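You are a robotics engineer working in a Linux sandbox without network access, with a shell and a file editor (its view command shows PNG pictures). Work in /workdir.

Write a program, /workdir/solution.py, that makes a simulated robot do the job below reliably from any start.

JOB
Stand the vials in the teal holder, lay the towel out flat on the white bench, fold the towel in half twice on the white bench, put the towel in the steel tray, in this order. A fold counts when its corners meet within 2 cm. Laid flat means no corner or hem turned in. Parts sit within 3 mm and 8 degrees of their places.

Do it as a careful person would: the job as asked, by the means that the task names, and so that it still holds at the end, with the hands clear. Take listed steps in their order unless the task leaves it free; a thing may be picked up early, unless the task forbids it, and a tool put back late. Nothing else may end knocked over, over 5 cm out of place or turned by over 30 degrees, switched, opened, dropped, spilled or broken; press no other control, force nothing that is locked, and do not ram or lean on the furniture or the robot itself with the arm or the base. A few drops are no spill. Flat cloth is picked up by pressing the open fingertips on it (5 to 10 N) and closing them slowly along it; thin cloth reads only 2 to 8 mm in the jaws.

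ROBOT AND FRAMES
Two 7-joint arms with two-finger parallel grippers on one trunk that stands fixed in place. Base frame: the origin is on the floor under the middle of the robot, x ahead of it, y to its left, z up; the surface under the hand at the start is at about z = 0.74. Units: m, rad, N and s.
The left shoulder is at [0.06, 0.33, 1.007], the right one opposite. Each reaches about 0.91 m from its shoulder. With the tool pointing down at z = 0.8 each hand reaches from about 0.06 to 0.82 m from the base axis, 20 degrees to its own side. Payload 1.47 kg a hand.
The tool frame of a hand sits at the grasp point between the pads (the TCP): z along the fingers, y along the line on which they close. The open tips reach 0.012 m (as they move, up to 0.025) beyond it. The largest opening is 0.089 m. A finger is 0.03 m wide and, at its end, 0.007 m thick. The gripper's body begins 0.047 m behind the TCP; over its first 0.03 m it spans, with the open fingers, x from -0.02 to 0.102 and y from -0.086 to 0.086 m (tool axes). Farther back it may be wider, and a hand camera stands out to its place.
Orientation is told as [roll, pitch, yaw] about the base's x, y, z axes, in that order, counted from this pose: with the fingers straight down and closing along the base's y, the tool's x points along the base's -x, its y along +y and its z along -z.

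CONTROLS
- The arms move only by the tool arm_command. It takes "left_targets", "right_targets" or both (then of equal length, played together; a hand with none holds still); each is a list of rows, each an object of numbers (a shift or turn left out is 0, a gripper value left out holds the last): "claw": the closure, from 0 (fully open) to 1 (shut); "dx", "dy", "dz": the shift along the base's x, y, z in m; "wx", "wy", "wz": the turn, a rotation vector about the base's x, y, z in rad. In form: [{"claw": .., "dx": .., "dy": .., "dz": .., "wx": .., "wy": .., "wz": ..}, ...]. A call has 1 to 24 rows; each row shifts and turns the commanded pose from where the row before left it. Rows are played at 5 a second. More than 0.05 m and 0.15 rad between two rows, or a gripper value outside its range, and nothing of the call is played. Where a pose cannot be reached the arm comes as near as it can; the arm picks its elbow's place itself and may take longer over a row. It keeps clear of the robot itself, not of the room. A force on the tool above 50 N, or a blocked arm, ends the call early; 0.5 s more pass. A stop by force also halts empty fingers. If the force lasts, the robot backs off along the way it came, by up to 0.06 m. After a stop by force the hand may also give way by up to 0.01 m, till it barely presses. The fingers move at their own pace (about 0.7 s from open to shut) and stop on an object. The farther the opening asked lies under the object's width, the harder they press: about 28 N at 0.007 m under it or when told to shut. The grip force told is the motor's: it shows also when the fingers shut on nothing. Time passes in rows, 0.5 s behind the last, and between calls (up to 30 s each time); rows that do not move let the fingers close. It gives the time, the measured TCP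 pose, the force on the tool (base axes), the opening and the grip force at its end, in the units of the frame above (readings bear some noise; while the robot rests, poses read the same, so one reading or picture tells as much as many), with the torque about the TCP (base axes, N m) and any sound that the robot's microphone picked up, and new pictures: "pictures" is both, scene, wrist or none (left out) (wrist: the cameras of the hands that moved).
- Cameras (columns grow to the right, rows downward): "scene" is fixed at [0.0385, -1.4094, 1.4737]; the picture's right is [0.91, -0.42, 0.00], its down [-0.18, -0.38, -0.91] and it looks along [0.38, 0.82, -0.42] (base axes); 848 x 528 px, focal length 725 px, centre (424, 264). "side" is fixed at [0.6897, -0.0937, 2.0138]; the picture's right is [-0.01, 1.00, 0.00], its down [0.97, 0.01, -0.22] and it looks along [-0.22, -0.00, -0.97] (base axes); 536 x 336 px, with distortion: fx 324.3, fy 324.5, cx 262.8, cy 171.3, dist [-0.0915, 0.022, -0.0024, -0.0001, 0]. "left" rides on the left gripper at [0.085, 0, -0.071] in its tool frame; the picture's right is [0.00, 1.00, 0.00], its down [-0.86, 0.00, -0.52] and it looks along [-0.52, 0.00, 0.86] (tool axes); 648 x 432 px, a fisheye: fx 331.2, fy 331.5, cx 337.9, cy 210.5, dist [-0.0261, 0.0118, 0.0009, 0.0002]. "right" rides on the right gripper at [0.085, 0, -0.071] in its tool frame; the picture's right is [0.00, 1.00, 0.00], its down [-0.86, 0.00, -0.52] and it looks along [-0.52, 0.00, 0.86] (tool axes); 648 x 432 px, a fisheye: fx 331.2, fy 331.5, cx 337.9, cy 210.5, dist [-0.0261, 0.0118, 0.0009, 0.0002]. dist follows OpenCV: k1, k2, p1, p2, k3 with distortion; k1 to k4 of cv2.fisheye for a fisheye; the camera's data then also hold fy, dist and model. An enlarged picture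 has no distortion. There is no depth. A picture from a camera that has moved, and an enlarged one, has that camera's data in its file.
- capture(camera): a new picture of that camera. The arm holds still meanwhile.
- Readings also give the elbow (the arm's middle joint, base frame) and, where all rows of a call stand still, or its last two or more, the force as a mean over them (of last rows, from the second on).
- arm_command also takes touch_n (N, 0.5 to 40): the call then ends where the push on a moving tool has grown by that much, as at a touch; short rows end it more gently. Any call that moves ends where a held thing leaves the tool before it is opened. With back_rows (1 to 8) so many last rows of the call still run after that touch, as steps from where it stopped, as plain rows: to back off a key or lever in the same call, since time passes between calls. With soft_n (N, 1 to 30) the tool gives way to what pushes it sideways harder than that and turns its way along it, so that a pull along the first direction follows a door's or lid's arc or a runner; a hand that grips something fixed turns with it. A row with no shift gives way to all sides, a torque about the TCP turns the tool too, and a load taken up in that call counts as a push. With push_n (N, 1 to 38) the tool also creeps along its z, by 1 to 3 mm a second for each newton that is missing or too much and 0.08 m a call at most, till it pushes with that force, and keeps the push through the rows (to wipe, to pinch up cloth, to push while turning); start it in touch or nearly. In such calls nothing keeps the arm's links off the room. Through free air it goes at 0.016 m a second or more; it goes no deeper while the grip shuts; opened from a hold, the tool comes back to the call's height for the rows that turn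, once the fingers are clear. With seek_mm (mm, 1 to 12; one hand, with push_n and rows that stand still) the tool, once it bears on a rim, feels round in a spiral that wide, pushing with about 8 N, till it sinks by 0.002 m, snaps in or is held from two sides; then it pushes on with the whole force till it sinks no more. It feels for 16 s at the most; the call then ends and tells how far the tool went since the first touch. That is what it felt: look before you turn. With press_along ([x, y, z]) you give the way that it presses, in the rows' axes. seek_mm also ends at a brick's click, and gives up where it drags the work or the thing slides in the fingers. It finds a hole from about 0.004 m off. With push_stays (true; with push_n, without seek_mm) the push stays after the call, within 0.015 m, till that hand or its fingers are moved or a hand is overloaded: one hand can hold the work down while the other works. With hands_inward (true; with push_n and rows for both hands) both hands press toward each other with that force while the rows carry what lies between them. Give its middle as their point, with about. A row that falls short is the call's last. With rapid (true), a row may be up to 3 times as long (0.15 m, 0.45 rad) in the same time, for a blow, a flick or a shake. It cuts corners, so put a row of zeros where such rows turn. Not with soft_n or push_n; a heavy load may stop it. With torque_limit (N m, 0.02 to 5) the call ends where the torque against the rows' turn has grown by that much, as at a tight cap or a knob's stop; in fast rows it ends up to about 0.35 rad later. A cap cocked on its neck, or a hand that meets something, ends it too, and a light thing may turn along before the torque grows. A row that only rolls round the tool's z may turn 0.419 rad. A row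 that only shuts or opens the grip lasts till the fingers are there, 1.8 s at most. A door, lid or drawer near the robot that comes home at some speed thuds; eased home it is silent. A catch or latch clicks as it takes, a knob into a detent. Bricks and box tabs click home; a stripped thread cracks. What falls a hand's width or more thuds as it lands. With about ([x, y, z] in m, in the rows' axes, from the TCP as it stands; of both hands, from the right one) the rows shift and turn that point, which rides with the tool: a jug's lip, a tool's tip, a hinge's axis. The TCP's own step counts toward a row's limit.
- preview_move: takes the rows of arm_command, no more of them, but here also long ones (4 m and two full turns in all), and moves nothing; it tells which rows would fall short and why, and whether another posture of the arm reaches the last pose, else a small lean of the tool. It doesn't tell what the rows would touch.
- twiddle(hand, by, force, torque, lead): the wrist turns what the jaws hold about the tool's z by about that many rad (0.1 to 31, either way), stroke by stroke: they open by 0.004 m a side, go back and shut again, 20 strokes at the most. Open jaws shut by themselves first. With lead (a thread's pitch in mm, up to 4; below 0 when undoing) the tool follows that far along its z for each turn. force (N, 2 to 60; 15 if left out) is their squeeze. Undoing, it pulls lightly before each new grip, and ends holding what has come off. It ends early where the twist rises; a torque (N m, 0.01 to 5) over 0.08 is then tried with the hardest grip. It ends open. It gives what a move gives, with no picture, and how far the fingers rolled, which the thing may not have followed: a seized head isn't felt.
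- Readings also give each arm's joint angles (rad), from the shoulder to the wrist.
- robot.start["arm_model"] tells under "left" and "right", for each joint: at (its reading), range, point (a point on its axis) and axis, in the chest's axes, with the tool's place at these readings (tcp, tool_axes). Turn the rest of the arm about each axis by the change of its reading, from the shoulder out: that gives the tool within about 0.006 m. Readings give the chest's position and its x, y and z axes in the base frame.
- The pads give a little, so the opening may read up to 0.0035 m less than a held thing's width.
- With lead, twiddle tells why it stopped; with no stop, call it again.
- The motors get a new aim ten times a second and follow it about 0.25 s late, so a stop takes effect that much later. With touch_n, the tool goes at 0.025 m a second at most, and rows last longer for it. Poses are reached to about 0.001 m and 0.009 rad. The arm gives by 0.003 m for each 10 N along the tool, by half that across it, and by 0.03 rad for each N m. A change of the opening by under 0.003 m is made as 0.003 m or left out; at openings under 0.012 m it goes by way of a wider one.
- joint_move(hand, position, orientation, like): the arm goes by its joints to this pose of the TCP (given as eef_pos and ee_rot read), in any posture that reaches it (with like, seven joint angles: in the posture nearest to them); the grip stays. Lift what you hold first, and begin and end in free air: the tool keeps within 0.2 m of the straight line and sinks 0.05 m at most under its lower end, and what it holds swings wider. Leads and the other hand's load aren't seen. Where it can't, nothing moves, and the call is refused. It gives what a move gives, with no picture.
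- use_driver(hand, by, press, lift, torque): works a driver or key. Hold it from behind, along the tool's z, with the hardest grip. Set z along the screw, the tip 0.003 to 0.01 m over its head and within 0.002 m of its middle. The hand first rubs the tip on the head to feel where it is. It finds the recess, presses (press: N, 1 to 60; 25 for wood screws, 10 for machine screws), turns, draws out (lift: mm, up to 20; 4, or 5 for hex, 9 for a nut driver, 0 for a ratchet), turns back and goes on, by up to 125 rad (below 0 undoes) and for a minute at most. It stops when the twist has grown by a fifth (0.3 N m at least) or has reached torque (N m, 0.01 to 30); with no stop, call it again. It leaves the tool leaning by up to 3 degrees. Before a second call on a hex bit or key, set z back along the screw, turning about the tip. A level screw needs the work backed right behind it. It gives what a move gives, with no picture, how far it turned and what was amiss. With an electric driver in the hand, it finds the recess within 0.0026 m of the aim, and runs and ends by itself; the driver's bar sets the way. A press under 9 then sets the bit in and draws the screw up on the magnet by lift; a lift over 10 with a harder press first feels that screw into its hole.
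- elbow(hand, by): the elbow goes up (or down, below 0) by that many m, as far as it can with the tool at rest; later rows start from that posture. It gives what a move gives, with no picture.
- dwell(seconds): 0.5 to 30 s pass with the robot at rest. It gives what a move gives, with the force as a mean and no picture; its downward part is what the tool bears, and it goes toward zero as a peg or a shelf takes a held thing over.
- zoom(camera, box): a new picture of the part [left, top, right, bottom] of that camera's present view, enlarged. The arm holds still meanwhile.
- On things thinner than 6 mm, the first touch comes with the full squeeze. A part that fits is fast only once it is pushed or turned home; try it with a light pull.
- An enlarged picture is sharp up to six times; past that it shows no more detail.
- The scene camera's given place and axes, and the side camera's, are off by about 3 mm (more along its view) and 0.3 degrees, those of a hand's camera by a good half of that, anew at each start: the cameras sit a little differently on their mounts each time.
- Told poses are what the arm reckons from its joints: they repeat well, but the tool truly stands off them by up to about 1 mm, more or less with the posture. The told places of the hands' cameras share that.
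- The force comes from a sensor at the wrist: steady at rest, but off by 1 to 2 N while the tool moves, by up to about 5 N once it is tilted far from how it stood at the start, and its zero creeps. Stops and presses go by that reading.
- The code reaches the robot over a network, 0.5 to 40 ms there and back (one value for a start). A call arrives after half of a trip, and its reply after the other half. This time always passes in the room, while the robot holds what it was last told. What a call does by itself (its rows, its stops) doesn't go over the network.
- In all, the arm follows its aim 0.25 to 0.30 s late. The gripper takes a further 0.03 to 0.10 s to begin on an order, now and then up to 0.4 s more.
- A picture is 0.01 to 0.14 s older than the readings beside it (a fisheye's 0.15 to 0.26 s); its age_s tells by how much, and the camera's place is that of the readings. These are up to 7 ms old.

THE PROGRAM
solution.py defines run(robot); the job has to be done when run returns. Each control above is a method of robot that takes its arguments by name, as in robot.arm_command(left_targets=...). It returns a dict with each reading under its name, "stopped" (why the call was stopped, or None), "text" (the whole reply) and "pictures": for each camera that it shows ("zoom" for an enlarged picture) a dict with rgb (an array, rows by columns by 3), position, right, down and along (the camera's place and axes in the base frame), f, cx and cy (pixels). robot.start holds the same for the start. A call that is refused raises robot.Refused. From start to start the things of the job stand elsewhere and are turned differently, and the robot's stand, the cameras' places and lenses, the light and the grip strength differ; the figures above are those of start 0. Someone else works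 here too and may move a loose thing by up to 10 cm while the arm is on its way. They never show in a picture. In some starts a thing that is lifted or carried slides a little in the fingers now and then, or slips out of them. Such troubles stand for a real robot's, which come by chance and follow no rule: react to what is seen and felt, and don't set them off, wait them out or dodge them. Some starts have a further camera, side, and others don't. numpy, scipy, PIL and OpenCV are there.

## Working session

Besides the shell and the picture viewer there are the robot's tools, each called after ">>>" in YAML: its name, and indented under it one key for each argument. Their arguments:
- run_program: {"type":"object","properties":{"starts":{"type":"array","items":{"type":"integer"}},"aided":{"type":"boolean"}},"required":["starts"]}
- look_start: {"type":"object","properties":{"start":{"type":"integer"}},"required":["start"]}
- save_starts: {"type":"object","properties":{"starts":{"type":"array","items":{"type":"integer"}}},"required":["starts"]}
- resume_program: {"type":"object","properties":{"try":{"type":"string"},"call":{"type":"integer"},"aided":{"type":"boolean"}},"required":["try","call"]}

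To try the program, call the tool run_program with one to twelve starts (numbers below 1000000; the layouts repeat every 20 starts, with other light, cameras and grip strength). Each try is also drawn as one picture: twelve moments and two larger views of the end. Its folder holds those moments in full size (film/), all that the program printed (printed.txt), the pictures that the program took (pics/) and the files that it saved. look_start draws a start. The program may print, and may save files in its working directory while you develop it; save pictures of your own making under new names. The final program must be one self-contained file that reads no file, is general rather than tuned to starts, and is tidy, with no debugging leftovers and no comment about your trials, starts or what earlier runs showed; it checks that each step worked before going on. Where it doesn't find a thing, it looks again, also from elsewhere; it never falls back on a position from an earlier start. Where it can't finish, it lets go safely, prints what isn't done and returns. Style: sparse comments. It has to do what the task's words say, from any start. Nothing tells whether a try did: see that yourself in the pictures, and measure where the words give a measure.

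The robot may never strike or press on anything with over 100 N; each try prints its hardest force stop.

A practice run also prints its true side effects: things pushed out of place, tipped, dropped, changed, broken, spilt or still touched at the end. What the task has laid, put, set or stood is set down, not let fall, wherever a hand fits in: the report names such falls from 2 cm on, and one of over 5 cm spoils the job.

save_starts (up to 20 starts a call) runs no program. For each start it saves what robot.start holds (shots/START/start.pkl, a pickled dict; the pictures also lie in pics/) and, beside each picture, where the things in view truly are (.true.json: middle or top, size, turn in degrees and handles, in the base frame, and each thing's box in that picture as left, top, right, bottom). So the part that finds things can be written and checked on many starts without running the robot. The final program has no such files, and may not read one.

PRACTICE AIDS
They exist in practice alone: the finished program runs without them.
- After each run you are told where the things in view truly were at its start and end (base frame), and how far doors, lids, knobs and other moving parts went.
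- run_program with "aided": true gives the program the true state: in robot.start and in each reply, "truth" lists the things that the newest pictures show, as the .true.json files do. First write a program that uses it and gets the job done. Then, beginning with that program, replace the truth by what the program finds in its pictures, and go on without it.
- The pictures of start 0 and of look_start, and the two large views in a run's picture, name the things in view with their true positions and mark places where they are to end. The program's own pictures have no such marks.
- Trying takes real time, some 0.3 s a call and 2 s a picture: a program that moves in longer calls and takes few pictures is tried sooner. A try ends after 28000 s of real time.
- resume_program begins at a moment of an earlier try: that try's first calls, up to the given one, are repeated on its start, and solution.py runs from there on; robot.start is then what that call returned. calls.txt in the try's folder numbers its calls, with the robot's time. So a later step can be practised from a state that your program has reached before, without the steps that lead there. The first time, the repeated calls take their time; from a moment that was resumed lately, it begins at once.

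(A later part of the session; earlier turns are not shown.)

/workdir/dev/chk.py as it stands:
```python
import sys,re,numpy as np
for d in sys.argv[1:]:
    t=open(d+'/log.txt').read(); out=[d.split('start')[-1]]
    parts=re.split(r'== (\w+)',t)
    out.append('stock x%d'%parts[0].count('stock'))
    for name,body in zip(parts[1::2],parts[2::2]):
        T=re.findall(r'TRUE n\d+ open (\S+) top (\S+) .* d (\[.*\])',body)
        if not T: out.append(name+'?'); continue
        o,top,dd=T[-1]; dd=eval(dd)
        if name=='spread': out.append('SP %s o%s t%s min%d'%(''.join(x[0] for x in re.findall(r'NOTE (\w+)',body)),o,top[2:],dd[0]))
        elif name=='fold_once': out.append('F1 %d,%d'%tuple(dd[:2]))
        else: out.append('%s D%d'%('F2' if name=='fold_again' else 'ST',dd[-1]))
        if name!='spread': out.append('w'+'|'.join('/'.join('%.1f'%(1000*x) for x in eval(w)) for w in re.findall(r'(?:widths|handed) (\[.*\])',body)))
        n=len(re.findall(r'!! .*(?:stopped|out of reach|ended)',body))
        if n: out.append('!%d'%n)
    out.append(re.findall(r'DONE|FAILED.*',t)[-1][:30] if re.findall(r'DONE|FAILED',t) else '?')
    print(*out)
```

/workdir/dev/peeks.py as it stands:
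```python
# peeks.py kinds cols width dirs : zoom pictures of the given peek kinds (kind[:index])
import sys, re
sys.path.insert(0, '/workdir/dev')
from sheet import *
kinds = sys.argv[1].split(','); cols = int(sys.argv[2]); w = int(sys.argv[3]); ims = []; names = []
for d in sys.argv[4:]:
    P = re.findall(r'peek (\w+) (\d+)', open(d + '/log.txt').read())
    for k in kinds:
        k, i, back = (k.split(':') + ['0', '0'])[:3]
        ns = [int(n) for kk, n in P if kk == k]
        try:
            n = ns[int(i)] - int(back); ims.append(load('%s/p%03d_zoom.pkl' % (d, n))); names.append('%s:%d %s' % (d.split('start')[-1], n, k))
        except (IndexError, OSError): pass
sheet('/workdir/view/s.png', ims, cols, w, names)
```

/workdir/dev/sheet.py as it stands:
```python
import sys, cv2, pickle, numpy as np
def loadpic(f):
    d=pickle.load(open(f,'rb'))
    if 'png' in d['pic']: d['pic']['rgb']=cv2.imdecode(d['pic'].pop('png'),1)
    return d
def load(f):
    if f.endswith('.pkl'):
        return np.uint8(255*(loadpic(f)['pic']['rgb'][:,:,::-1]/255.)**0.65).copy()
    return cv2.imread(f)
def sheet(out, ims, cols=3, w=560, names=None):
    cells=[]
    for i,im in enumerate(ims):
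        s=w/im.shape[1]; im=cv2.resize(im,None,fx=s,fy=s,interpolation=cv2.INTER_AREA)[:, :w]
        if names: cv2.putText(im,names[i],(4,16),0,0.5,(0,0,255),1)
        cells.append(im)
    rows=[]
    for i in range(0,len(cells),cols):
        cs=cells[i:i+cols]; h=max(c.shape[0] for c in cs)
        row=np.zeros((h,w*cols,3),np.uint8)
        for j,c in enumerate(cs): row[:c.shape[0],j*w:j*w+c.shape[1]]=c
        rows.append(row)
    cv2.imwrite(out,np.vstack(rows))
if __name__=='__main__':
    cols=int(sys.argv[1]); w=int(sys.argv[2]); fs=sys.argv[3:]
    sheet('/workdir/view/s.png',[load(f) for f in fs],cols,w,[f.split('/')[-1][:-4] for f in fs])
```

```bash
cd /workdir; python3 dev/chk.py runs/107*; sed -n 150,170p runs/107_start666/log.txt | cut -c1-420
```

```text
660 stock x2 SP dhh o0.98 t751 min345 !1 F1 5,5 w2.3/2.7 F2 D12 w2.7/2.3 ST D9 w4.6|6.1/4.6|4.9/4.6 DONE
661 stock x2 SP dhh o0.99 t755 min340 !2 F1 2,14 w2.9/2.9 F2 D11 w2.9/2.9 ST D8 w4.3|5.9/4.3|4.3/5.2 DONE
662 stock x2 SP dh o0.98 t754 min343 F1 4,5 w2.9/2.9 F2 D13 w2.9/2.3 ST D12 w4.3|5.9/4.3|4.3/6.5 DONE
664 stock x2 SP dhhds o0.22 t784 min28 !4 FAILED the towel did not come 
666 stock x2 SP dh o0.97 t753 min345 !1 F1 2,6 w2.9/2.9 F2 D12 w2.9/2.4 ST D30 w6.0|4.3/4.8|3.6/1.9|3.6/3.1 !1 DONE
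668 stock x2 SP dh o0.97 t755 min342 !1 F1 4,13 w2.6/2.6 F2 D15 w2.6/2.3 ST D18 w6.9|8.3/6.3|7.3/6.3|4.0/11.6 DONE
671 stock x2 SP dhh o0.99 t751 min342 !2 F1 6,6 w2.9/2.9 F2 D16 w2.9/2.9 ST D10 w4.8|4.8/4.8|4.4/6.8 DONE
675 stock x2 SP dh o0.97 t753 min346 !2 F1 2,6 w2.8/2.8 F2 D13 w2.8/2.3 ST D10 w4.4|4.8/4.4|4.4/4.4 DONE
679 stock x2 SP dhhhh o0.71 t783 min183 !10 FAILED the towel did not come 
684 stock x2 SP dh o0.97 t750 min346 !1 F1 6,9 w3.2/2.8 F2 D20 w2.8/2.4 ST D17 w4.0|5.2/4.0|4.4/4.4 DONE
691 stock x2 SP dh o0.97 t753 min343 F1 3,4 w2.8/2.8 F2 D13 w2.8/2.4 ST D25 w6.8|10.8/6.8|10.8/6.8|10.8/6.8|4.0|4.4/3.6|4.0/3.2 DONE
699 stock x2 SP dhh o0.99 t751 min341 !1 F1 5,7 w2.9/2.9 F2 D10 w2.9/2.3 ST D8 w11.5|5.9/11.5|4.9/4.3 DONE
108 arm_command 5s t=191.4 L n4 [0.5311,0.1663,0.7969] r[-0.0,-0.0,-1.57] F[0.5,0.0,-0.4] w0.0029 g5 j7 1.76 R n4 [0.5322,-0.1666,0.7982] r[0.0,-0.01,-1.57] F[-0.4,0.2,0.6] w0.0029 g5 j7 -1.15 
  # widths [0.0029, 0.0029]
109 arm_command 23s t=196.9 L n24 [0.6545,0.0325,0.9553] r[-0.0,0.01,-2.97] F[0.3,-0.3,-0.6] w0.0029 g4 j7 0.60 R n24 [0.33,-0.026,0.956] r[-0.01,-0.0,-2.96] F[-0.4,-0.2,-0.1] w0.0029 g5 j7 0.53 
110 arm_command 4s t=197.9 L n2 [0.6529,0.0045,0.9554] r[0.0,0.02,-3.14] F[0.3,0.0,-0.2] w0.0029 g5 j7 0.48 R n2 [0.3219,0.0032,0.9558] r[-0.01,-0.0,3.14] F[-0.2,0.0,0.1] w0.0029 g5 j7 0.80 
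111 arm_command 2s t=198.6 L n1 [0.653,0.0048,0.9559] r[0.01,0.02,-3.14] F[0.2,0.1,-0.2] w0.0029 g4 j7 0.48 R n1 [0.3215,0.0036,0.956] r[-0.01,-0.0,-3.14] F[-0.1,-0.3,0.5] w0.0029 g5 j7 0.79 {'touch_n': 2.5}
  # apart 0.33113806111202326 [ 0.2  0.1 -0.2] [-0.1 -0.3  0.5] 0.0029 0.0029
112 arm_command 23s t=204.1 L n24 [0.6491,-0.0309,0.8317] r[-0.21,0.12,3.13] F[-0.2,-0.2,-0.4] w0.0029 g5 j7 0.64 R n24 [0.3227,-0.0345,0.8319] r[-0.27,-0.0,-3.14] F[-0.7,0.2,0.8] w0.0029 g5 j7 0.30 
113 arm_command 7s t=205.9 L n6 [0.6465,-0.0764,0.7697] r[-0.27,0.25,3.11] F[-0.2,0.2,0.3] w0.0029 g4 j7 0.79 R n6 [0.3226,-0.0814,0.769] r[-0.43,-0.0,3.13] F[-0.7,-0.1,1.0] w0.0029 g6 j7 -0.49 
114 arm_command 3s t=206.8 R n1 [0.3227,-0.0814,0.769] r[-0.43,-0.0,-3.14] F[-0.8,-0.2,1.0] w0.0139 g0 j7 -0.49 
115 arm_command 7s t=209.1 L n6 [0.6459,-0.076,0.8801] r[-0.25,0.28,3.11] F[-0.5,-0.1,0.1] w0.0180 g0 j7 0.75 
116 arm_command 11s t=212.7 L n15 [0.4872,0.1051,1.1381] r[-0.01,0.0,-1.56] F[0.5,-0.2,-0.2] w0.0149 g0 j7 2.04 
117 capture 2s {'camera': 'left'} [[0.311,0.092,0.749],[0.312,0.088,0.744],[0.667,0.091,0.741],[0.668,0.09,0.743]] open 0.51 top 0.755
  # strip [array([0.31  , 0.0935]), array([0.67 , 0.094]), array([ 0.6685, -0.0845])]
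  #   TRUE n117 open 0.51 top 0.755 [[0.311, 0.092, 0.749], [0.312, 0.088, 0.744], [0.667, 0.091, 0.741], [0.668, 0.09, 0.743]] d [2, 6, 355, 356, 356, 357]
  # == fold_again
118 arm_command 4s t=213.8 R n1 [0.3223,-0.081,0.7692] r[-0.43,-0.0,-3.14] F[-0.7,-0.2,1.1] w0.0024 g28 j7 -0.49 
119 arm_command 5s t=215.1 L n4 [0.3981,0.1262,1.003] r[-0.01,0.0,-1.57] F[0.5,-0.1,-0.1] w0.0149 g0 j7 2.22 
120 arm_command 8s t=217.5 L n9 [0.3994,0.1262,1.0025] r[-0.01,0.0,1.57] F[0.6,-0.1,-0.3] w0.0149 g0 j7 -0.73 
121 arm_command 9s t=219.3 L n6 [0.2987,0.0755,0.9031] r[-0.81,0.01,1.57] F[-0.7,2.4,1.2] w0.0799 g0 j7 0.50 
122 arm_command 22s t=221.3 R n7 [0.3395,-0.0923,0.8057] r[-1.06,-0.0,-2.89] F[-0.9,-0.2,1.6] w0.0024 g28 j7 -1.16 
123 arm_command 14s t=223.4 L n8 [0.3194,-0.0491,0.7883] r[-0.8,0.01,1.57] F[-1.1,2.2,1.1] w0.0799 g0 j7 0.91 
```

```bash
cd /workdir; grep -n -A32 '^152 ' runs/107_start666/log.txt | cut -c1-330; python3 dev/peeks.py lifted:-1,raised,entry:1,scooped:1 4 480 runs/107_start{666,668,691,660}; grep peek runs/107_start666/log.txt | tail -30 | tr '\n' ' '
```

```text
214:152 arm_command 12s t=269.3 R n1 [0.5032,-0.0723,0.7691] r[-0.21,0.0,1.61] F[-0.2,0.1,6.3] w0.0067 g18 j7 2.40 
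215-153 arm_command 6s t=270.1 R n1 [0.5032,-0.0723,0.7691] r[-0.21,0.0,1.61] F[-0.3,0.3,6.3] w0.0067 g18 j7 2.41 
216-154 arm_command 8s t=271.0 R n2 [0.5016,-0.0733,0.7763] r[-0.2,0.01,1.61] F[-0.2,-0.2,0.7] w0.0060 g15 j7 2.39 
217-  # widths [0.006]
218-155 arm_command 11s t=272.7 R n5 [0.5094,-0.074,0.807] r[-0.24,-0.2,1.64] F[-0.1,-0.1,1.1] w0.0060 g14 j7 2.06 
219-156 zoom 1s {'camera': 'scene','box': [206,283,314,363]} [[0.652,0.085,0.746],[0.642,0.087,0.75],[0.651,0.093,0.741],[0.651,0.095,0.742]] open 0.23 top 0.805
220-  #   peek raised 156 [0.0161, 0.006]
221-  #   TRUE n156 open 0.23 top 0.805 [[0.652, 0.085, 0.746], [0.642, 0.087, 0.75], [0.651, 0.093, 0.741], [0.651, 0.095, 0.742]] d [2, 9, 11, 11, 14, 14]
222-157 capture 2s {'camera': 'left'} [[0.652,0.085,0.746],[0.642,0.087,0.75],[0.651,0.093,0.741],[0.651,0.095,0.742]] open 0.23 top 0.805
223-  # pack corner [0.4831 0.091 ] [0.4771 0.0783]
224-158 joint_move 15s t=276.0 L n0 [0.5704,0.1141,0.8579] r[0.8,-0.0,-2.03] F[-0.4,2.9,0.9] w0.0161 g0 j7 1.56 R n0 [0.5093,-0.074,0.8067] r[-0.24,-0.2,1.64] F[-0.1,0.2,0.8] w0.0060 g15 j7 2.06 {'hand': 'left','position': [0.5698179942937155,0.11422005084214394,0.8579946786060025],'orientation': [0.7999999999999998,2.2204460492
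225-159 arm_command 6s t=277.5 L n4 [0.4511,0.0698,0.8279] r[0.8,0.0,-2.03] F[-0.6,3.1,0.9] w0.0703 g0 j7 1.45 
226-160 arm_command 11s t=279.3 R n6 [0.5088,-0.0745,0.8064] r[-0.24,-0.2,1.63] F[-0.7,0.0,1.0] w0.0060 g15 j7 2.10 
227-161 arm_command 8s t=281.2 L n7 [0.4844,-0.0179,0.7895] r[0.8,0.0,-2.03] F[-2.4,2.9,1.8] w0.0703 g0 j7 1.31 
228-162 zoom 2s {'camera': 'left','box': [138,135,538,385]} [[0.652,0.085,0.746],[0.641,0.087,0.75],[0.651,0.093,0.741],[0.651,0.095,0.742]] open 0.23 top 0.803
229-  #   peek entry 162 [0.0703, 0.006]
230-  #   TRUE n162 open 0.23 top 0.803 [[0.652, 0.085, 0.746], [0.641, 0.087, 0.75], [0.651, 0.093, 0.741], [0.651, 0.095, 0.742]] d [2, 9, 11, 12, 15, 15]
231-163 arm_command 8s t=282.8 L n17 [0.5013,-0.0159,0.7879] r[0.81,0.0,-2.02] F[-0.5,2.7,0.9] w0.0703 g0 j7 1.31  !! stopped in row 5 (left hand): the force on the tool passed its limit at 50 N (the readings are from after the stop); the commanded pose is now the measured one
232-164 arm_command 13s t=284.9 L n8 [0.4411,-0.018,0.8035] r[0.81,0.0,-2.03] F[-0.5,3.1,0.8] w0.0197 g0 j7 1.31 
233-165 arm_command 8s t=286.8 R n6 [0.5101,-0.0754,0.8068] r[-0.24,-0.2,1.64] F[-0.5,0.0,0.6] w0.0060 g15 j7 2.08 
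234-166 arm_command 8s t=288.8 L n7 [0.4847,-0.0175,0.789] r[0.79,-0.01,-2.03] F[-1.1,3.1,1.2] w0.0703 g0 j7 1.30 
235-167 zoom 2s {'camera': 'left','box': [138,135,538,385]} [[0.59,0.09,0.748],[0.578,0.089,0.752],[0.598,0.101,0.741],[0.597,0.102,0.742]] open 0.21 top 0.803
236-  #   peek entry 167 [0.0703, 0.006]
237-  #   TRUE n167 open 0.21 top 0.803 [[0.59, 0.09, 0.748], [0.578, 0.089, 0.752], [0.598, 0.101, 0.741], [0.597, 0.102, 0.742]] d [2, 13, 15, 15, 25, 26]
238-168 arm_command 18s t=292.8 L n17 [0.5397,0.0174,0.7856] r[0.81,0.0,-2.03] F[-0.8,2.1,2.3] w0.0703 g0 j7 1.31 
239-169 arm_command 8s t=294.4 L n5 [0.5338,0.0311,0.7855] r[0.81,0.0,-2.03] F[-0.5,2.7,0.9] w0.0703 g0 j7 1.33 R n5 [0.504,-0.0729,0.7865] r[-0.24,-0.11,1.63] F[-0.6,0.2,0.3] w0.0060 g14 j7 2.27 
240-170 arm_command 9s t=296.5 L n5 [0.5267,0.0487,0.7871] r[0.81,-0.01,-2.04] F[-1.7,-4.0,1.9] w0.0701 g0 j7 1.36 {'touch_n': 8.0}
241-171 zoom 2s {'camera': 'left','box': [138,135,538,385]} [[0.668,0.073,0.749],[0.656,0.076,0.752],[0.679,0.08,0.741],[0.679,0.082,0.742]] open 0.23 top 0.781
242-  #   peek scooped 171 [0.0701, 0.0048]
243-  #   TRUE n171 open 0.23 top 0.781 [[0.668, 0.073, 0.749], [0.656, 0.076, 0.752], [0.679, 0.08, 0.741], [0.679, 0.082, 0.742]] d [2, 13, 15, 16, 26, 26]
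244-172 arm_command 12s t=298.7 L n8 [0.502,0.0596,0.7688] r[0.81,-0.01,-2.04] F[-1.4,-6.2,6.2] w0.0043 g5 j7 1.38 
245-  # widths [0.0043, 0.0048]
246-173 arm_command 17s t=300.9 L n8 [0.5297,0.0566,0.8126] r[0.11,-0.35,-1.58] F[0.9,1.3,0.1] w0.0036 g3 j7 1.80 R n8 [0.5312,-0.0692,0.8255] r[-0.09,-0.09,1.59] F[-0.4,-0.2,0.4] w0.0048 g28 j7 2.13 
  #   peek lying 98 [0.0156, 0.0163]   #   peek entry 124 [0.0799, 0.0024]   #   peek scooped 128 [0.0799, 0.0024]   #   peek lying 145 [0.0161, 0.0163]   #   peek raised 156 [0.0161, 0.006]   #   peek entry 162 [0.0703, 0.006]   #   peek entry 167 [0.0703, 0.006]   #   peek scooped 171 [0.0701, 0.0048]   #   peek hang 183 [0.0156, 0.0031]   #   peek lying 191 [0.0156, 0.0156] 
```

View /workdir/view/s.png

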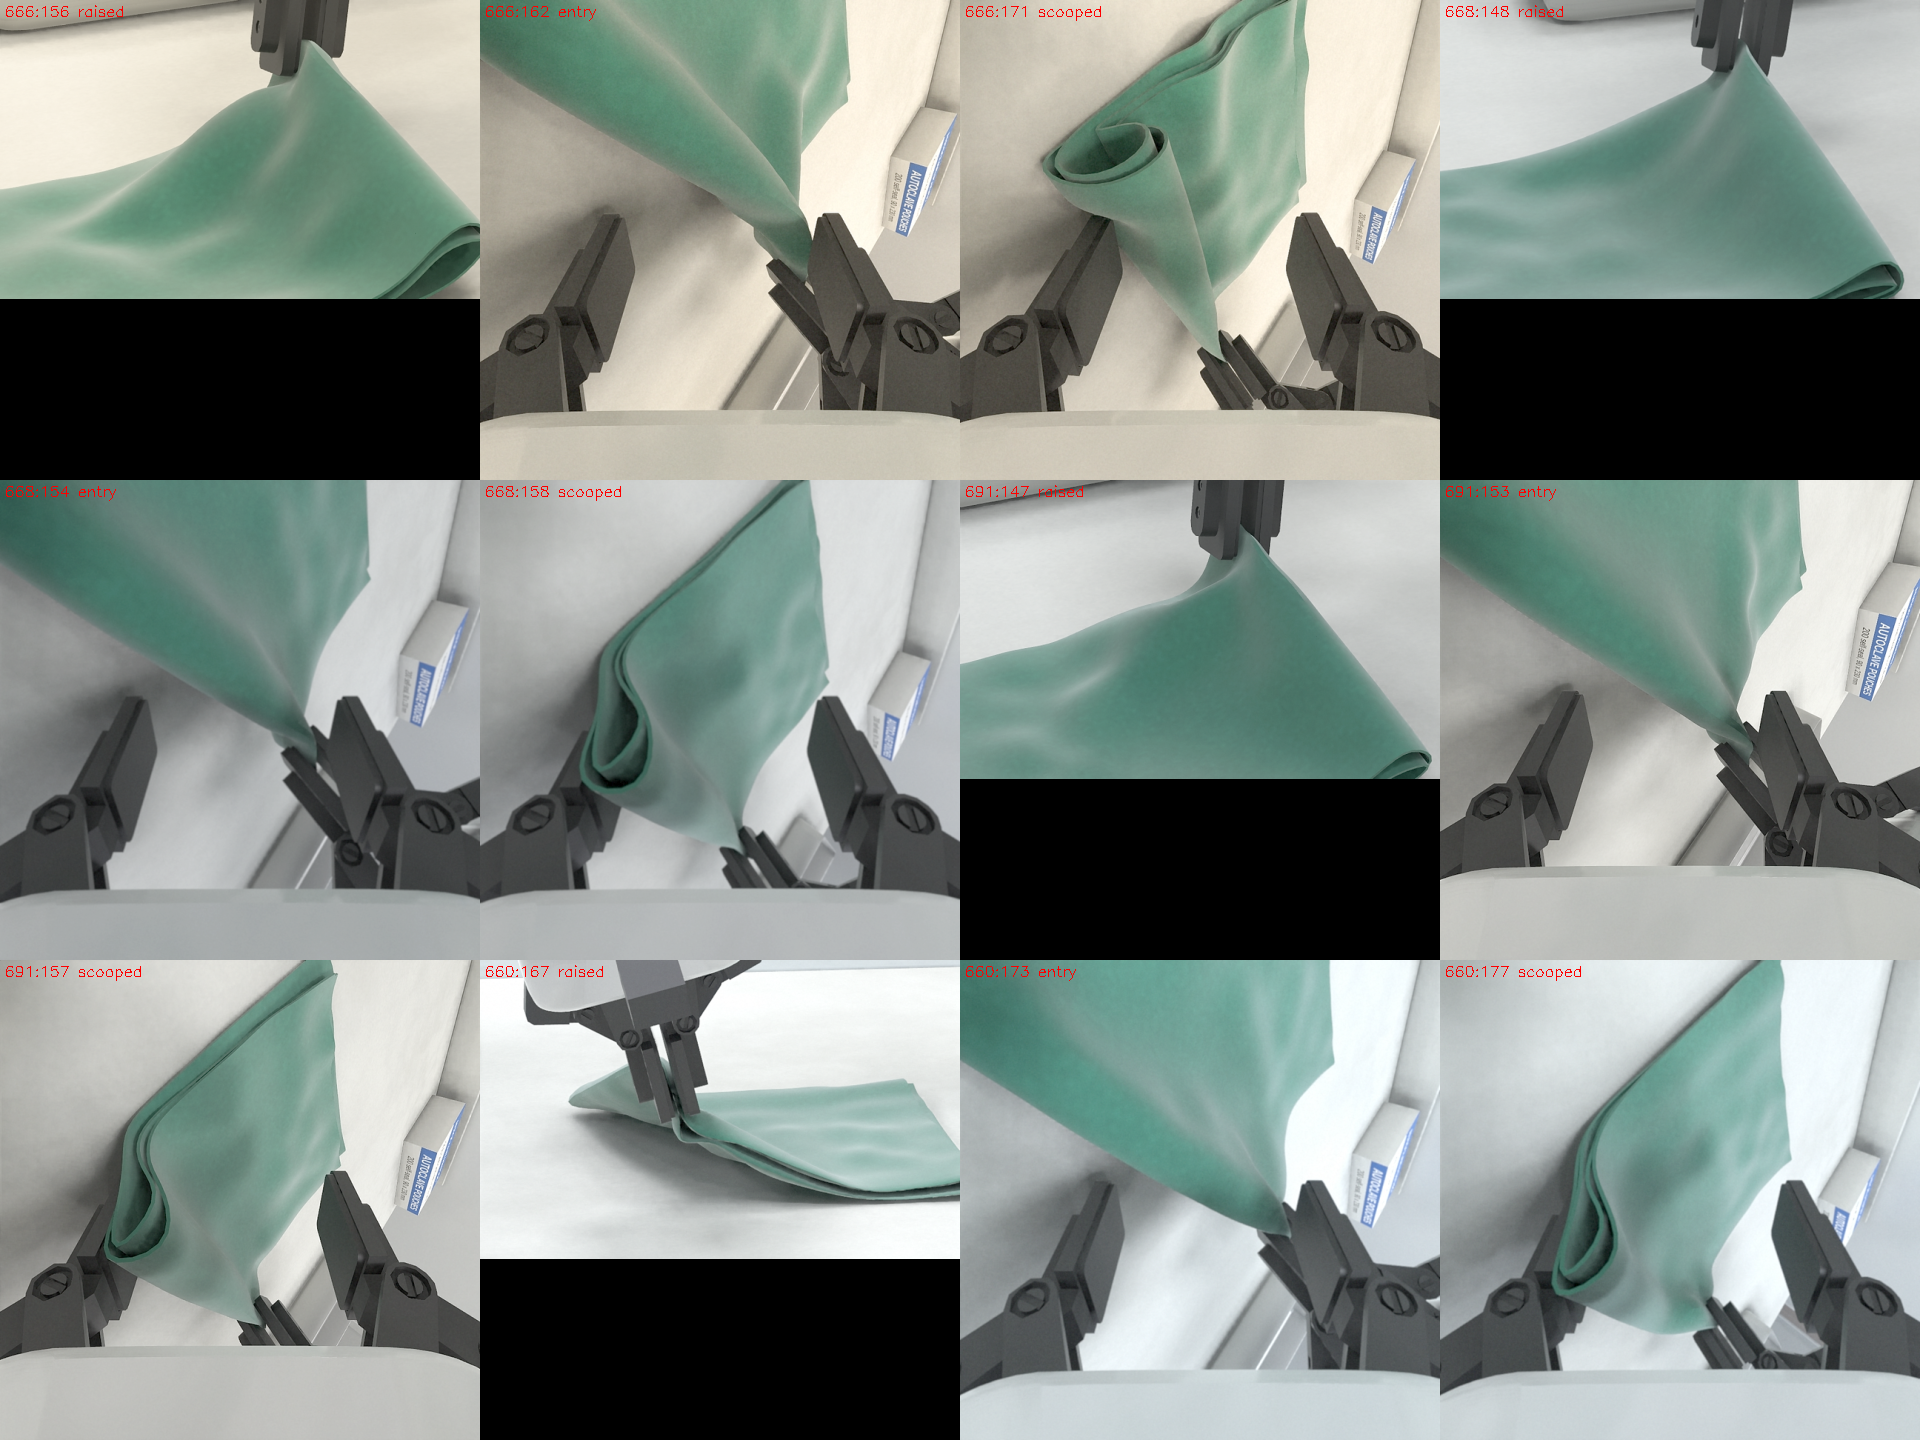

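```bash
cd /workdir; for s in 691 668 699; do echo == $s; sed -n '/== stow/,$p' runs/107_start$s/log.txt | grep -E 'TRUE|peek|widths|handed' | cut -c1-200; done; grep -n 'CREASE' old/src085/f_towel.py; sed -n 283,304p src/f_towel.py
```

```text
== 691
  # widths [0.0068]
  #   peek raised 147 [0.016, 0.0068]
  #   TRUE n147 open 0.24 top 0.802 [[0.71, 0.09, 0.75], [0.702, 0.094, 0.754], [0.71, 0.099, 0.741], [0.711, 0.103, 0.742]] d [4, 10, 13, 15, 16, 17]
  #   peek entry 153 [0.07, 0.0068]
  #   TRUE n153 open 0.24 top 0.802 [[0.709, 0.09, 0.75], [0.701, 0.094, 0.754], [0.709, 0.099, 0.741], [0.71, 0.103, 0.742]] d [4, 10, 13, 15, 16, 17]
  #   peek scooped 157 [0.07, 0.0068]
  #   TRUE n157 open 0.24 top 0.785 [[0.714, 0.088, 0.75], [0.706, 0.093, 0.753], [0.715, 0.098, 0.741], [0.716, 0.101, 0.742]] d [3, 10, 13, 15, 16, 17]
  # widths [0.0108, 0.0068]
  #   peek entry 162 [0.07, 0.0068]
  #   TRUE n162 open 0.24 top 0.801 [[0.709, 0.09, 0.75], [0.697, 0.095, 0.753], [0.71, 0.099, 0.741], [0.711, 0.103, 0.742]] d [4, 13, 13, 15, 18, 20]
  #   peek scooped 166 [0.07, 0.0068]
  #   TRUE n166 open 0.25 top 0.786 [[0.713, 0.09, 0.75], [0.701, 0.094, 0.753], [0.715, 0.099, 0.741], [0.716, 0.102, 0.742]] d [3, 13, 13, 15, 19, 20]
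  # widths [0.0108, 0.0068]
  #   peek entry 171 [0.0704, 0.0068]
  #   TRUE n171 open 0.24 top 0.801 [[0.707, 0.092, 0.75], [0.695, 0.097, 0.753], [0.708, 0.101, 0.741], [0.709, 0.105, 0.742]] d [4, 13, 13, 15, 18, 20]
  #   peek scooped 175 [0.0704, 0.0068]
  #   TRUE n175 open 0.24 top 0.788 [[0.71, 0.092, 0.75], [0.698, 0.096, 0.753], [0.712, 0.101, 0.741], [0.713, 0.104, 0.742]] d [3, 13, 13, 15, 19, 20]
  # widths [0.0108, 0.0068]
  #   TRUE n183 open 0.26 top 0.758 [[0.706, 0.093, 0.75], [0.694, 0.097, 0.753], [0.709, 0.103, 0.741], [0.71, 0.107, 0.742]] d [4, 13, 14, 17, 20, 22]
  # widths [0.004]
  #   peek raised 195 [0.016, 0.0036]
  #   TRUE n195 open 0.24 top 0.805 [[0.698, 0.084, 0.75], [0.686, 0.087, 0.752], [0.7, 0.103, 0.741], [0.701, 0.106, 0.742]] d [3, 13, 21, 24, 24, 26]
  #   peek entry 201 [0.07, 0.0036]
  #   TRUE n201 open 0.24 top 0.804 [[0.697, 0.084, 0.75], [0.685, 0.087, 0.752], [0.699, 0.102, 0.741], [0.7, 0.106, 0.742]] d [4, 13, 20, 23, 24, 26]
  #   peek scooped 205 [0.07, 0.0036]
  #   TRUE n205 open 0.25 top 0.788 [[0.701, 0.083, 0.75], [0.689, 0.087, 0.752], [0.704, 0.102, 0.741], [0.706, 0.105, 0.742]] d [4, 13, 21, 24, 24, 27]
  # widths [0.0044, 0.0036]
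  # handed [0.004, 0.0032]
  #   peek hang 215 [0.016, 0.0032]
  #   TRUE n215 open 0.20 top 0.848 [[0.503, -0.159, 0.749], [0.496, -0.174, 0.751], [0.484, -0.158, 0.741], [0.481, -0.157, 0.742]] d [3, 17, 21, 22, 23, 24]
  #   TRUE n222 open 0.28 top 0.767 [[0.506, -0.29, 0.754], [0.499, -0.305, 0.755], [0.483, -0.289, 0.745], [0.483, -0.29, 0.747]] d [2, 17, 23, 24, 25, 25]
  #   peek lying 223 [0.016, 0.0164]
  #   TRUE n223 open 0.28 top 0.767 [[0.506, -0.29, 0.754], [0.499, -0.305, 0.755], [0.483, -0.289, 0.745], [0.483, -0.29, 0.747]] d [2, 17, 23, 24, 25, 25]
== 668
  # widths [0.0069]
  #   peek raised 148 [0.0158, 0.0069]
  #   TRUE n148 open 0.24 top 0.799 [[0.66, 0.089, 0.744], [0.65, 0.092, 0.751], [0.664, 0.093, 0.741], [0.663, 0.092, 0.743]] d [2, 4, 6, 13, 15, 17]
  #   peek entry 154 [0.07, 0.0063]
  #   TRUE n154 open 0.24 top 0.798 [[0.66, 0.089, 0.744], [0.649, 0.092, 0.751], [0.664, 0.093, 0.741], [0.663, 0.092, 0.743]] d [2, 4, 6, 13, 16, 18]
  #   peek scooped 158 [0.07, 0.0063]
  #   TRUE n158 open 0.24 top 0.787 [[0.666, 0.086, 0.745], [0.656, 0.09, 0.751], [0.671, 0.091, 0.741], [0.669, 0.09, 0.743]] d [3, 5, 8, 12, 15, 18]
  # widths [0.0083, 0.0063]
  #   peek entry 163 [0.0696, 0.0063]
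  #   TRUE n163 open 0.24 top 0.798 [[0.66, 0.087, 0.745], [0.649, 0.091, 0.751], [0.665, 0.092, 0.741], [0.664, 0.091, 0.743]] d [2, 6, 8, 13, 17, 19]
  #   peek scooped 167 [0.0696, 0.0063]
  #   TRUE n167 open 0.24 top 0.787 [[0.669, 0.082, 0.745], [0.658, 0.087, 0.751], [0.675, 0.087, 0.741], [0.673, 0.086, 0.743]] d [3, 6, 9, 13, 17, 20]
  # widths [0.0073, 0.0063]
  # handed [0.004, 0.0116]
  #   peek hang 177 [0.0158, 0.0036]
  #   TRUE n177 open 0.20 top 0.850 [[0.355, -0.193, 0.744], [0.349, -0.205, 0.751], [0.35, -0.188, 0.741], [0.351, -0.189, 0.743]] d [2, 6, 8, 15, 18, 20]
  #   TRUE n185 open 0.26 top 0.759 [[0.355, -0.33, 0.748], [0.349, -0.344, 0.754], [0.347, -0.328, 0.745], [0.347, -0.329, 0.747]] d [2, 8, 9, 16, 17, 18]
  #   peek lying 186 [0.0158, 0.0155]
  #   TRUE n186 open 0.26 top 0.759 [[0.355, -0.33, 0.748], [0.349, -0.344, 0.754], [0.347, -0.328, 0.745], [0.347, -0.329, 0.747]] d [2, 8, 9, 16, 17, 18]
== 699
  # widths [0.0115]
  #   peek raised 171 [0.016, 0.0115]
  #   TRUE n171 open 0.24 top 0.801 [[0.65, 0.146, 0.748], [0.648, 0.148, 0.748], [0.65, 0.142, 0.742], [0.655, 0.143, 0.744]] d [3, 5, 7, 7, 9, 9]
  #   peek entry 177 [0.07, 0.0115]
  #   TRUE n177 open 0.24 top 0.801 [[0.648, 0.146, 0.748], [0.647, 0.148, 0.748], [0.648, 0.142, 0.742], [0.653, 0.143, 0.744]] d [2, 5, 7, 7, 9, 9]
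  #   peek scooped 181 [0.07, 0.0115]
  #   TRUE n181 open 0.23 top 0.781 [[0.654, 0.145, 0.748], [0.652, 0.147, 0.748], [0.653, 0.141, 0.742], [0.659, 0.141, 0.744]] d [3, 6, 7, 8, 9, 10]
  # widths [0.0059, 0.0115]
  # handed [0.0049, 0.0043]
  #   peek hang 190 [0.0157, 0.004]
  #   TRUE n190 open 0.18 top 0.846 [[0.388, -0.056, 0.747], [0.386, -0.057, 0.748], [0.391, -0.057, 0.742], [0.391, -0.052, 0.744]] d [2, 5, 6, 6, 8, 8]
  #   TRUE n198 open 0.26 top 0.757 [[0.392, -0.186, 0.75], [0.39, -0.191, 0.753], [0.392, -0.19, 0.747], [0.393, -0.185, 0.748]] d [2, 5, 5, 6, 6, 8]
  #   peek lying 199 [0.0157, 0.016]
  #   TRUE n199 open 0.26 top 0.757 [[0.392, -0.186, 0.75], [0.39, -0.191, 0.753], [0.392, -0.19, 0.747], [0.393, -0.185, 0.748]] d [2, 5, 5, 6, 6, 8]
11:CREASE = Pinch(0.04, 0.021, 0.09, 0.016, 0.0, 7.0, 0.0014)
13:CREASE_TILT = 0.7
134:        elif grip.pinch == CREASE:
150:            if grip.pinch == CREASE:  # drawing the top layer back rolls the crease up off the bench
239:                  for forward, height, tilt, swing in ((0.005, 0.03, CREASE_TILT, 0.0), (0.014, 0.056, 1.05, 0.25))]
297:            leans = {"left": np.interp(share, (0.0, 0.7), (SCOOP_TILT, -0.45)) * way + off_forearm, "right": CREASE_TILT * left}
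567:            return line_grips(by_hand(self.cloth.edge(-AHEAD)), -AHEAD, CREASE)
        def on_crease(hand, shift, height, tilt, width=None):
            point = at(held + 0.025 * way + shift * left, BENCH_Z + height)
            return tips_at(point, yaw_for(hand, point, SIDE[hand] * left), 0.1 * way + tilt * left)._replace(width=width)

        if not self.carry([{"left": on_crease("left", apart - 0.002, 0.05, -0.35), "right": on_crease("right", 0.0, 0.063, 0.1)}], 0.01):
            return False
        for height in (0.05, 0.04):
            arms.go({"right": arms.shifted("right", width=0.05)})
            arms.go({"right": [on_crease("right", apart - 0.07, height, 0.1, width) for width in (0.05, 0.05, 0.03, 0.015, 0.0, 0.0)]}, step=0.01)
            print('handed', [arms.width(h) for h in HANDS])
            if "right" in self.holding() and arms.width("right") > 0.003:
                self.let_go(["left"], 0.04)
                return True
        return False

    def turn_over(self, strip):
        """Carries the end that both hands hold over to the far one; the right hand rolls over with it."""
        arms, far, way = self.arms, strip.far, unit(strip.far - strip.near)
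        start, yaws = {hand: arms.tips(hand) for hand in HANDS}, {hand: arms.aim[hand].yaw for hand in HANDS}
        left = across(way)
        apart = (start["left"] - start["right"])[:2] @ left
```

```bash
cd /workdir; cat dev/rel.py; python3 dev/rel.py runs/085* runs/093* runs/107*; python3 dev/chk.py runs/085* runs/093*
```

```text
# corners relative to the lowest one after each step (mm)
import sys,re,numpy as np
for d in sys.argv[1:]:
    t=open(d+'/log.txt').read(); parts=re.split(r'== (\w+)',t); out=[d.split('start')[-1]]
    for name,body in zip(parts[1::2],parts[2::2]):
        T=re.findall(r'TRUE n\d+ open \S+ top \S+ (.*) d ',body)
        if not T or name=='spread': out.append(''.join(x[0] for x in re.findall(r'NOTE (\w+)',body)).ljust(4)); continue
        c=np.array(eval(T[-1]))*1000; f=lambda v:'%3d%3d%3d'%tuple(np.rint(v))
        if name=='fold_once':
            c=c[np.argsort(c[:,0])]; out.append('| F1')
            for p in (c[:2],c[2:]): p=p[np.argsort(p[:,2])]; out.append(f(p[1]-p[0])+';')
        else:
            c=c[np.argsort(c[:,2])]; out.append('| '+name[-2:]); out+= [f(p-c[0])+';' for p in c[1:]]
    print(*out)
544 ddhh | F1   1 10  0;  -5 -8 17; | in   0  0  2;   1  4  5;  -7  9  7; | ow   0  3  1;  -3  4  5;  -6 -3  8;
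580 dh   | F1   0  5  1;   2  2  1; | in   2  3  2;   3  4  6;  -7  6  9; | ow   0  5  2;  -2  6  6;  -2 -1  9;
581 dh   | F1   5  1 14;   2  1  1; | in   3  2  1;   1  5  3;  -1  7  6; | ow  -1  4  2;  -4  3  3;  -5  0  7;
583 dhh  | F1   5  4  2;  -5 -6 11; | in   0 -3  3;  -5 10  5;  -3  8  5; | ow   2  0  5;  -7  2  8;  -8 -3  9;
584 ddh  | F1   0  2  1;   2  0  2; | in   1  2  2;   5  5  8;  -5  8 11; | ow   1  3  1;  -4  5  8;  -5 -2 11;
586 dh   | F1   1  3  1;  -5 -3 15; | in  -1  2  4;   7 -1  6;  -2  4 10; | ow   0  0  4;   3  6  8;   0 -1 11;
591 dhh  | F1   2 11  1;   3  4  1; | in   2  3  2;   5 11  6;  -6 15  7; | ow  -1  3  1;  -9  4  7;  -9 -3  9;
595 dhh  | F1   4  1  5;   3  2  2; | in   2  3  1;   4  3  3;  -4  8  7; | ow   0  4  2;  -1  6  3;  -4 -1  8;
599 dh   | F1   0 -3  0;   2 -2  3; | in   2  2  2;   5  2  6;  -4  7  9; | ow  -1  3  2;  -1  5  7;  -5 -1  9;
604 dhh  | F1   0  3  1;   0  0  8; | in   2  1  4;   4  4  7;  -4 10  8; | ow   0  3  6;  -2  5  8;  -6  0  9;
611 dhh  | F1   0  3  1;  -2  7  1; | in  -1  4  2;   6  9  4;  -6 15  8; | ow  -2  0  2;  -8  2  5; -12 -6  9;
619 dh   | F1   1  2  0;   5  2  1; | in   2  5  1;   6  1  7;   0  5 11; | ow  -2  5  2;   2  7  7;  -2  1 10;
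620 dh   | F1   3  4  4;   6  2  1; | in   6  2  1;   2  4  3;  -1  7  8; | ow  -1  6  2;  -2  5  4;  -4 -1  9;
621 dh   | F1   3  4  1;   6  2  1; | in   5  4  2;   7  6  6;  -1  9  8; | ow   0  6  2;  -3  6  7;  -3  0  8;
622 ddhh | F1   4  8  1;   4 -1  1; | in   5  0  1;  -1  5  5;  -5  5  6; | ow  -1  3  2;  -4  2  3;  -2 -3  6;
624 dh   | F1  -2  1  1;   1  3  1; | in 355 -3  0;  -2  2  1; 356  0  1;
625 dhh  | F1   3  3  4;   0  2  2; | in   0  2  2;   1  2  7; -11  6  8; | ow   0  2  1;  -2  3  7;  -2 -5  9;
626 dhh  | F1   5  4  3;   6 -2  1; | in   4  1  2;  -3  6  4;   0  4  5; | ow   0  5  1;  -3  5  4;  -5 -2  6;
628 ddhsd
631 dh   | F1   3  2  0;   3  3  1; | in   4  4  2;   5  0  8;  -4  7 11; | ow  -1  4  2;   0  4  8;  -2  0 10;
635 dh   | F1  -1 -3  1;   5  2  1; | in   3  5  2;   4  2  9;  -5  8 11; | ow  -3  3  2;  -1  3  9;  -4 -3 10;
639 ddhh | F1   5  4  7;   3 -2  1; | in   4 -1  1;  -1  0  2;  -5  2  8; | ow   1  2  1;   0 -1  2;  -1-23  8;
644 dh   | F1   0 -3  0;   1  2  4; | in   1  3  2;   3  0  6;  -7  7  9; | ow   0  3  2;   3  6  6;  -2 -2  9;
659 dhh  | F1   1  3  0;   2 -2  1; | in   2  0  2;   5  1  5;  -2  5  6; | ow   1  3  1;  -1  6  6;  -4  0  7;
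660 dhh  | F1   3  4  0;   5  0  2; | in   3  1  2;   3  4  5;  -4 10  6; | ow   0  3  2;   3  4  6;   0 -3  8;
661 dhh  | F1   1-13  4;   1 -2  1; | in   2  0  2;   5  7  5;  -3  8  7; | ow   0  2  3;  -6  3  5;  -1 -2  6;
662 dh   | F1   2  4  2;   4 -1  1; | in   4  1  2;   4  0  5;  -3  8 10; | ow  -1  2  2;   2  2  7;  -3 -4 11;
664 dhhds
666 dh   | F1  -1  4  5;   1 -1  2; | in   1  1  1;   5 -2  3;  -6  1  7; | ow   0  1  2;  12-12  8;  10-26 10;
668 dh   | F1   5  8  9;   1 -1  4; | in  -1 -1  2;   0  1  3; -11  5  9; | ow   0 -1  2;   8 -2  3;   2-16  9;
671 dhh  | F1   0  3  5;   5  3  0; | in   2  8  1;   7  3  1;  -6 11  4; | ow   1 -5  0;  -2 -2  2;  -3 -8  5;
675 dh   | F1   1  2  1;   4 -5  0; | in  -1  5  1;   4  3  7;  -4  7 10; | ow  -2  2  2;  -1  4  7;  -3 -4  9;
679 dhhhh
684 dh   | F1   3  0  8;   0  3  5; | in   2  2  2;   6 10  5;  -2 14 14; | ow  -1  2  2; -10  4  3; -11 -2 13;
691 dh   | F1   1 -3  0;   3  2  1; | in   1  4  1;   2 -4  8;  -6  1 12; | ow   0 -1  2;  23 -1  9;  16-16 10;
699 dhh  | F1  -4 -6  2;  -5  0  1; | in   5  1  2;   1  6  4;  -1  9  5; | ow   1  5  1;   0  4  3;  -2 -1  6;
544 stock x2 SP ddhh o0.97 t759 min339 !1 F1 10,19 w3.3/2.9 F2 D13 w2.9/2.4 ST D11 w5.5|6.4/5.3|4.8/5.9 DONE
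580 stock x2 SP dh o0.95 t756 min336 F1 3,5 w2.7/2.7 F2 D13 w2.7/2.4 ST D9 w4.1|5.9/4.1|4.3/4.9 DONE
581 stock x2 SP dh o0.98 t755 min345 !1 F1 2,15 w3.0/2.2 F2 D9 w2.2/2.2 ST D9 w4.1|4.8/4.4|4.8/6.7 DONE
583 stock x2 SP dhh o0.98 t751 min342 !2 F1 7,13 w2.6/2.6 F2 D14 w2.6/2.3 ST D12 w4.0|6.3/4.0|4.3/6.3 DONE
584 stock x2 SP ddh o0.99 t752 min347 !2 F1 2,3 w2.9/2.9 F2 D14 w2.9/2.9 ST D13 w4.4|5.9/4.4|4.4/4.4 DONE
586 stock x2 SP dh o0.94 t756 min330 F1 3,16 w2.7/2.7 F2 D11 w2.7/2.4 ST D11 w4.4|5.2/4.0|4.8/6.4 DONE
591 stock x2 SP dhh o0.98 t751 min343 !2 F1 5,11 w2.7/2.7 F2 D18 w2.7/2.4 ST D13 w6.5|5.9/5.9|4.3/5.1 DONE
595 stock x4 SP dhh o0.98 t751 min345 !2 F1 4,6 w2.9/2.9 F2 D11 w3.2/2.3 ST D9 w4.3|6.1/4.3|4.9/6.4 DONE
599 stock x2 SP dh o0.95 t756 min324 !1 F1 3,4 w2.9/2.9 F2 D12 w2.3/2.3 ST D10 w4.0|5.2/4.0|4.8/6.8 DONE
604 stock x2 SP dhh o0.99 t750 min344 !3 F1 3,8 w2.7/2.7 F2 D13 w2.7/2.4 ST D11 w4.4|6.5/4.4|4.8/6.5 DONE
611 stock x2 SP dhh o0.98 t750 min345 !2 F1 3,7 w2.8/2.8 F2 D18 w2.8/2.5 ST D16 w3.9|4.8/3.9|4.5/4.5 DONE
619 stock x2 SP dh o0.94 t756 min332 !1 F1 2,5 w3.0/3.0 F2 D12 w3.0/2.2 ST D10 w4.1|6.3/4.1|4.8/5.9 DONE
620 stock x2 SP dh o0.98 t755 min345 !1 F1 6,6 w2.8/2.8 F2 D11 w2.8/2.4 ST D10 w4.0|4.8/4.0|4.4/4.0 DONE
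621 stock x2 SP dh o0.98 t753 min342 !1 F1 5,6 w2.2/3.3 F2 D12 w3.0/2.2 ST D10 w4.4|5.2/4.1|4.8/6.3 DONE
622 stock x2 SP ddhh o0.97 t755 min332 F1 4,9 w3.2/2.9 F2 D12 w2.9/2.4 ST D7 w4.3|6.0/4.0|4.8/4.8 DONE
624 stock x2 SP dh o0.99 t753 min341 F1 2,3 w2.4/2.4 F2 D358 w FAILED the towel did not come 
625 stock x2 SP dhh o0.97 t756 min337 !3 F1 3,6 w2.9/2.9 F2 D15 w2.9/2.3 ST D11 w4.7|6.5/4.7|4.7/6.8 DONE
626 stock x2 SP dhh o0.98 t752 min343 !1 F1 6,7 w2.7/2.4 F2 D9 w2.7/2.4 ST D10 w3.6|4.8/3.6|4.4/4.8 DONE
628 stock x2 SP ddhsd o0.44 t774 min21 !1 FAILED the towel did not come 
631 stock x2 SP dh o1.00 t753 min345 F1 4,4 w3.2/2.8 F2 D14 w2.8/2.3 ST D10 w4.4|6.4/3.9|4.8/3.9 DONE
635 stock x2 SP dh o1.00 t756 min341 F1 3,5 w2.7/2.7 F2 D14 w2.7/2.4 ST D11 w4.5|6.3/4.5|4.8/4.8 DONE
639 stock x2 SP ddhh o0.98 t754 min345 !2 F1 4,9 w2.9/2.9 F2 D12 w2.9/2.3 ST D26 w2.1|4.4/1.6|3.9/3.9 DONE
644 stock x2 SP dh o0.98 t752 min343 F1 3,5 w2.4/2.7 F2 D13 w2.4/2.4 ST D10 w4.1|5.3/4.1|4.4/4.4 DONE
659 stock x2 SP dhh o0.99 t750 min344 !1 F1 3,3 w2.7/2.4 F2 D8 w2.7/2.4 ST D9 w4.1|5.1/4.1|4.3/4.9 DONE
```

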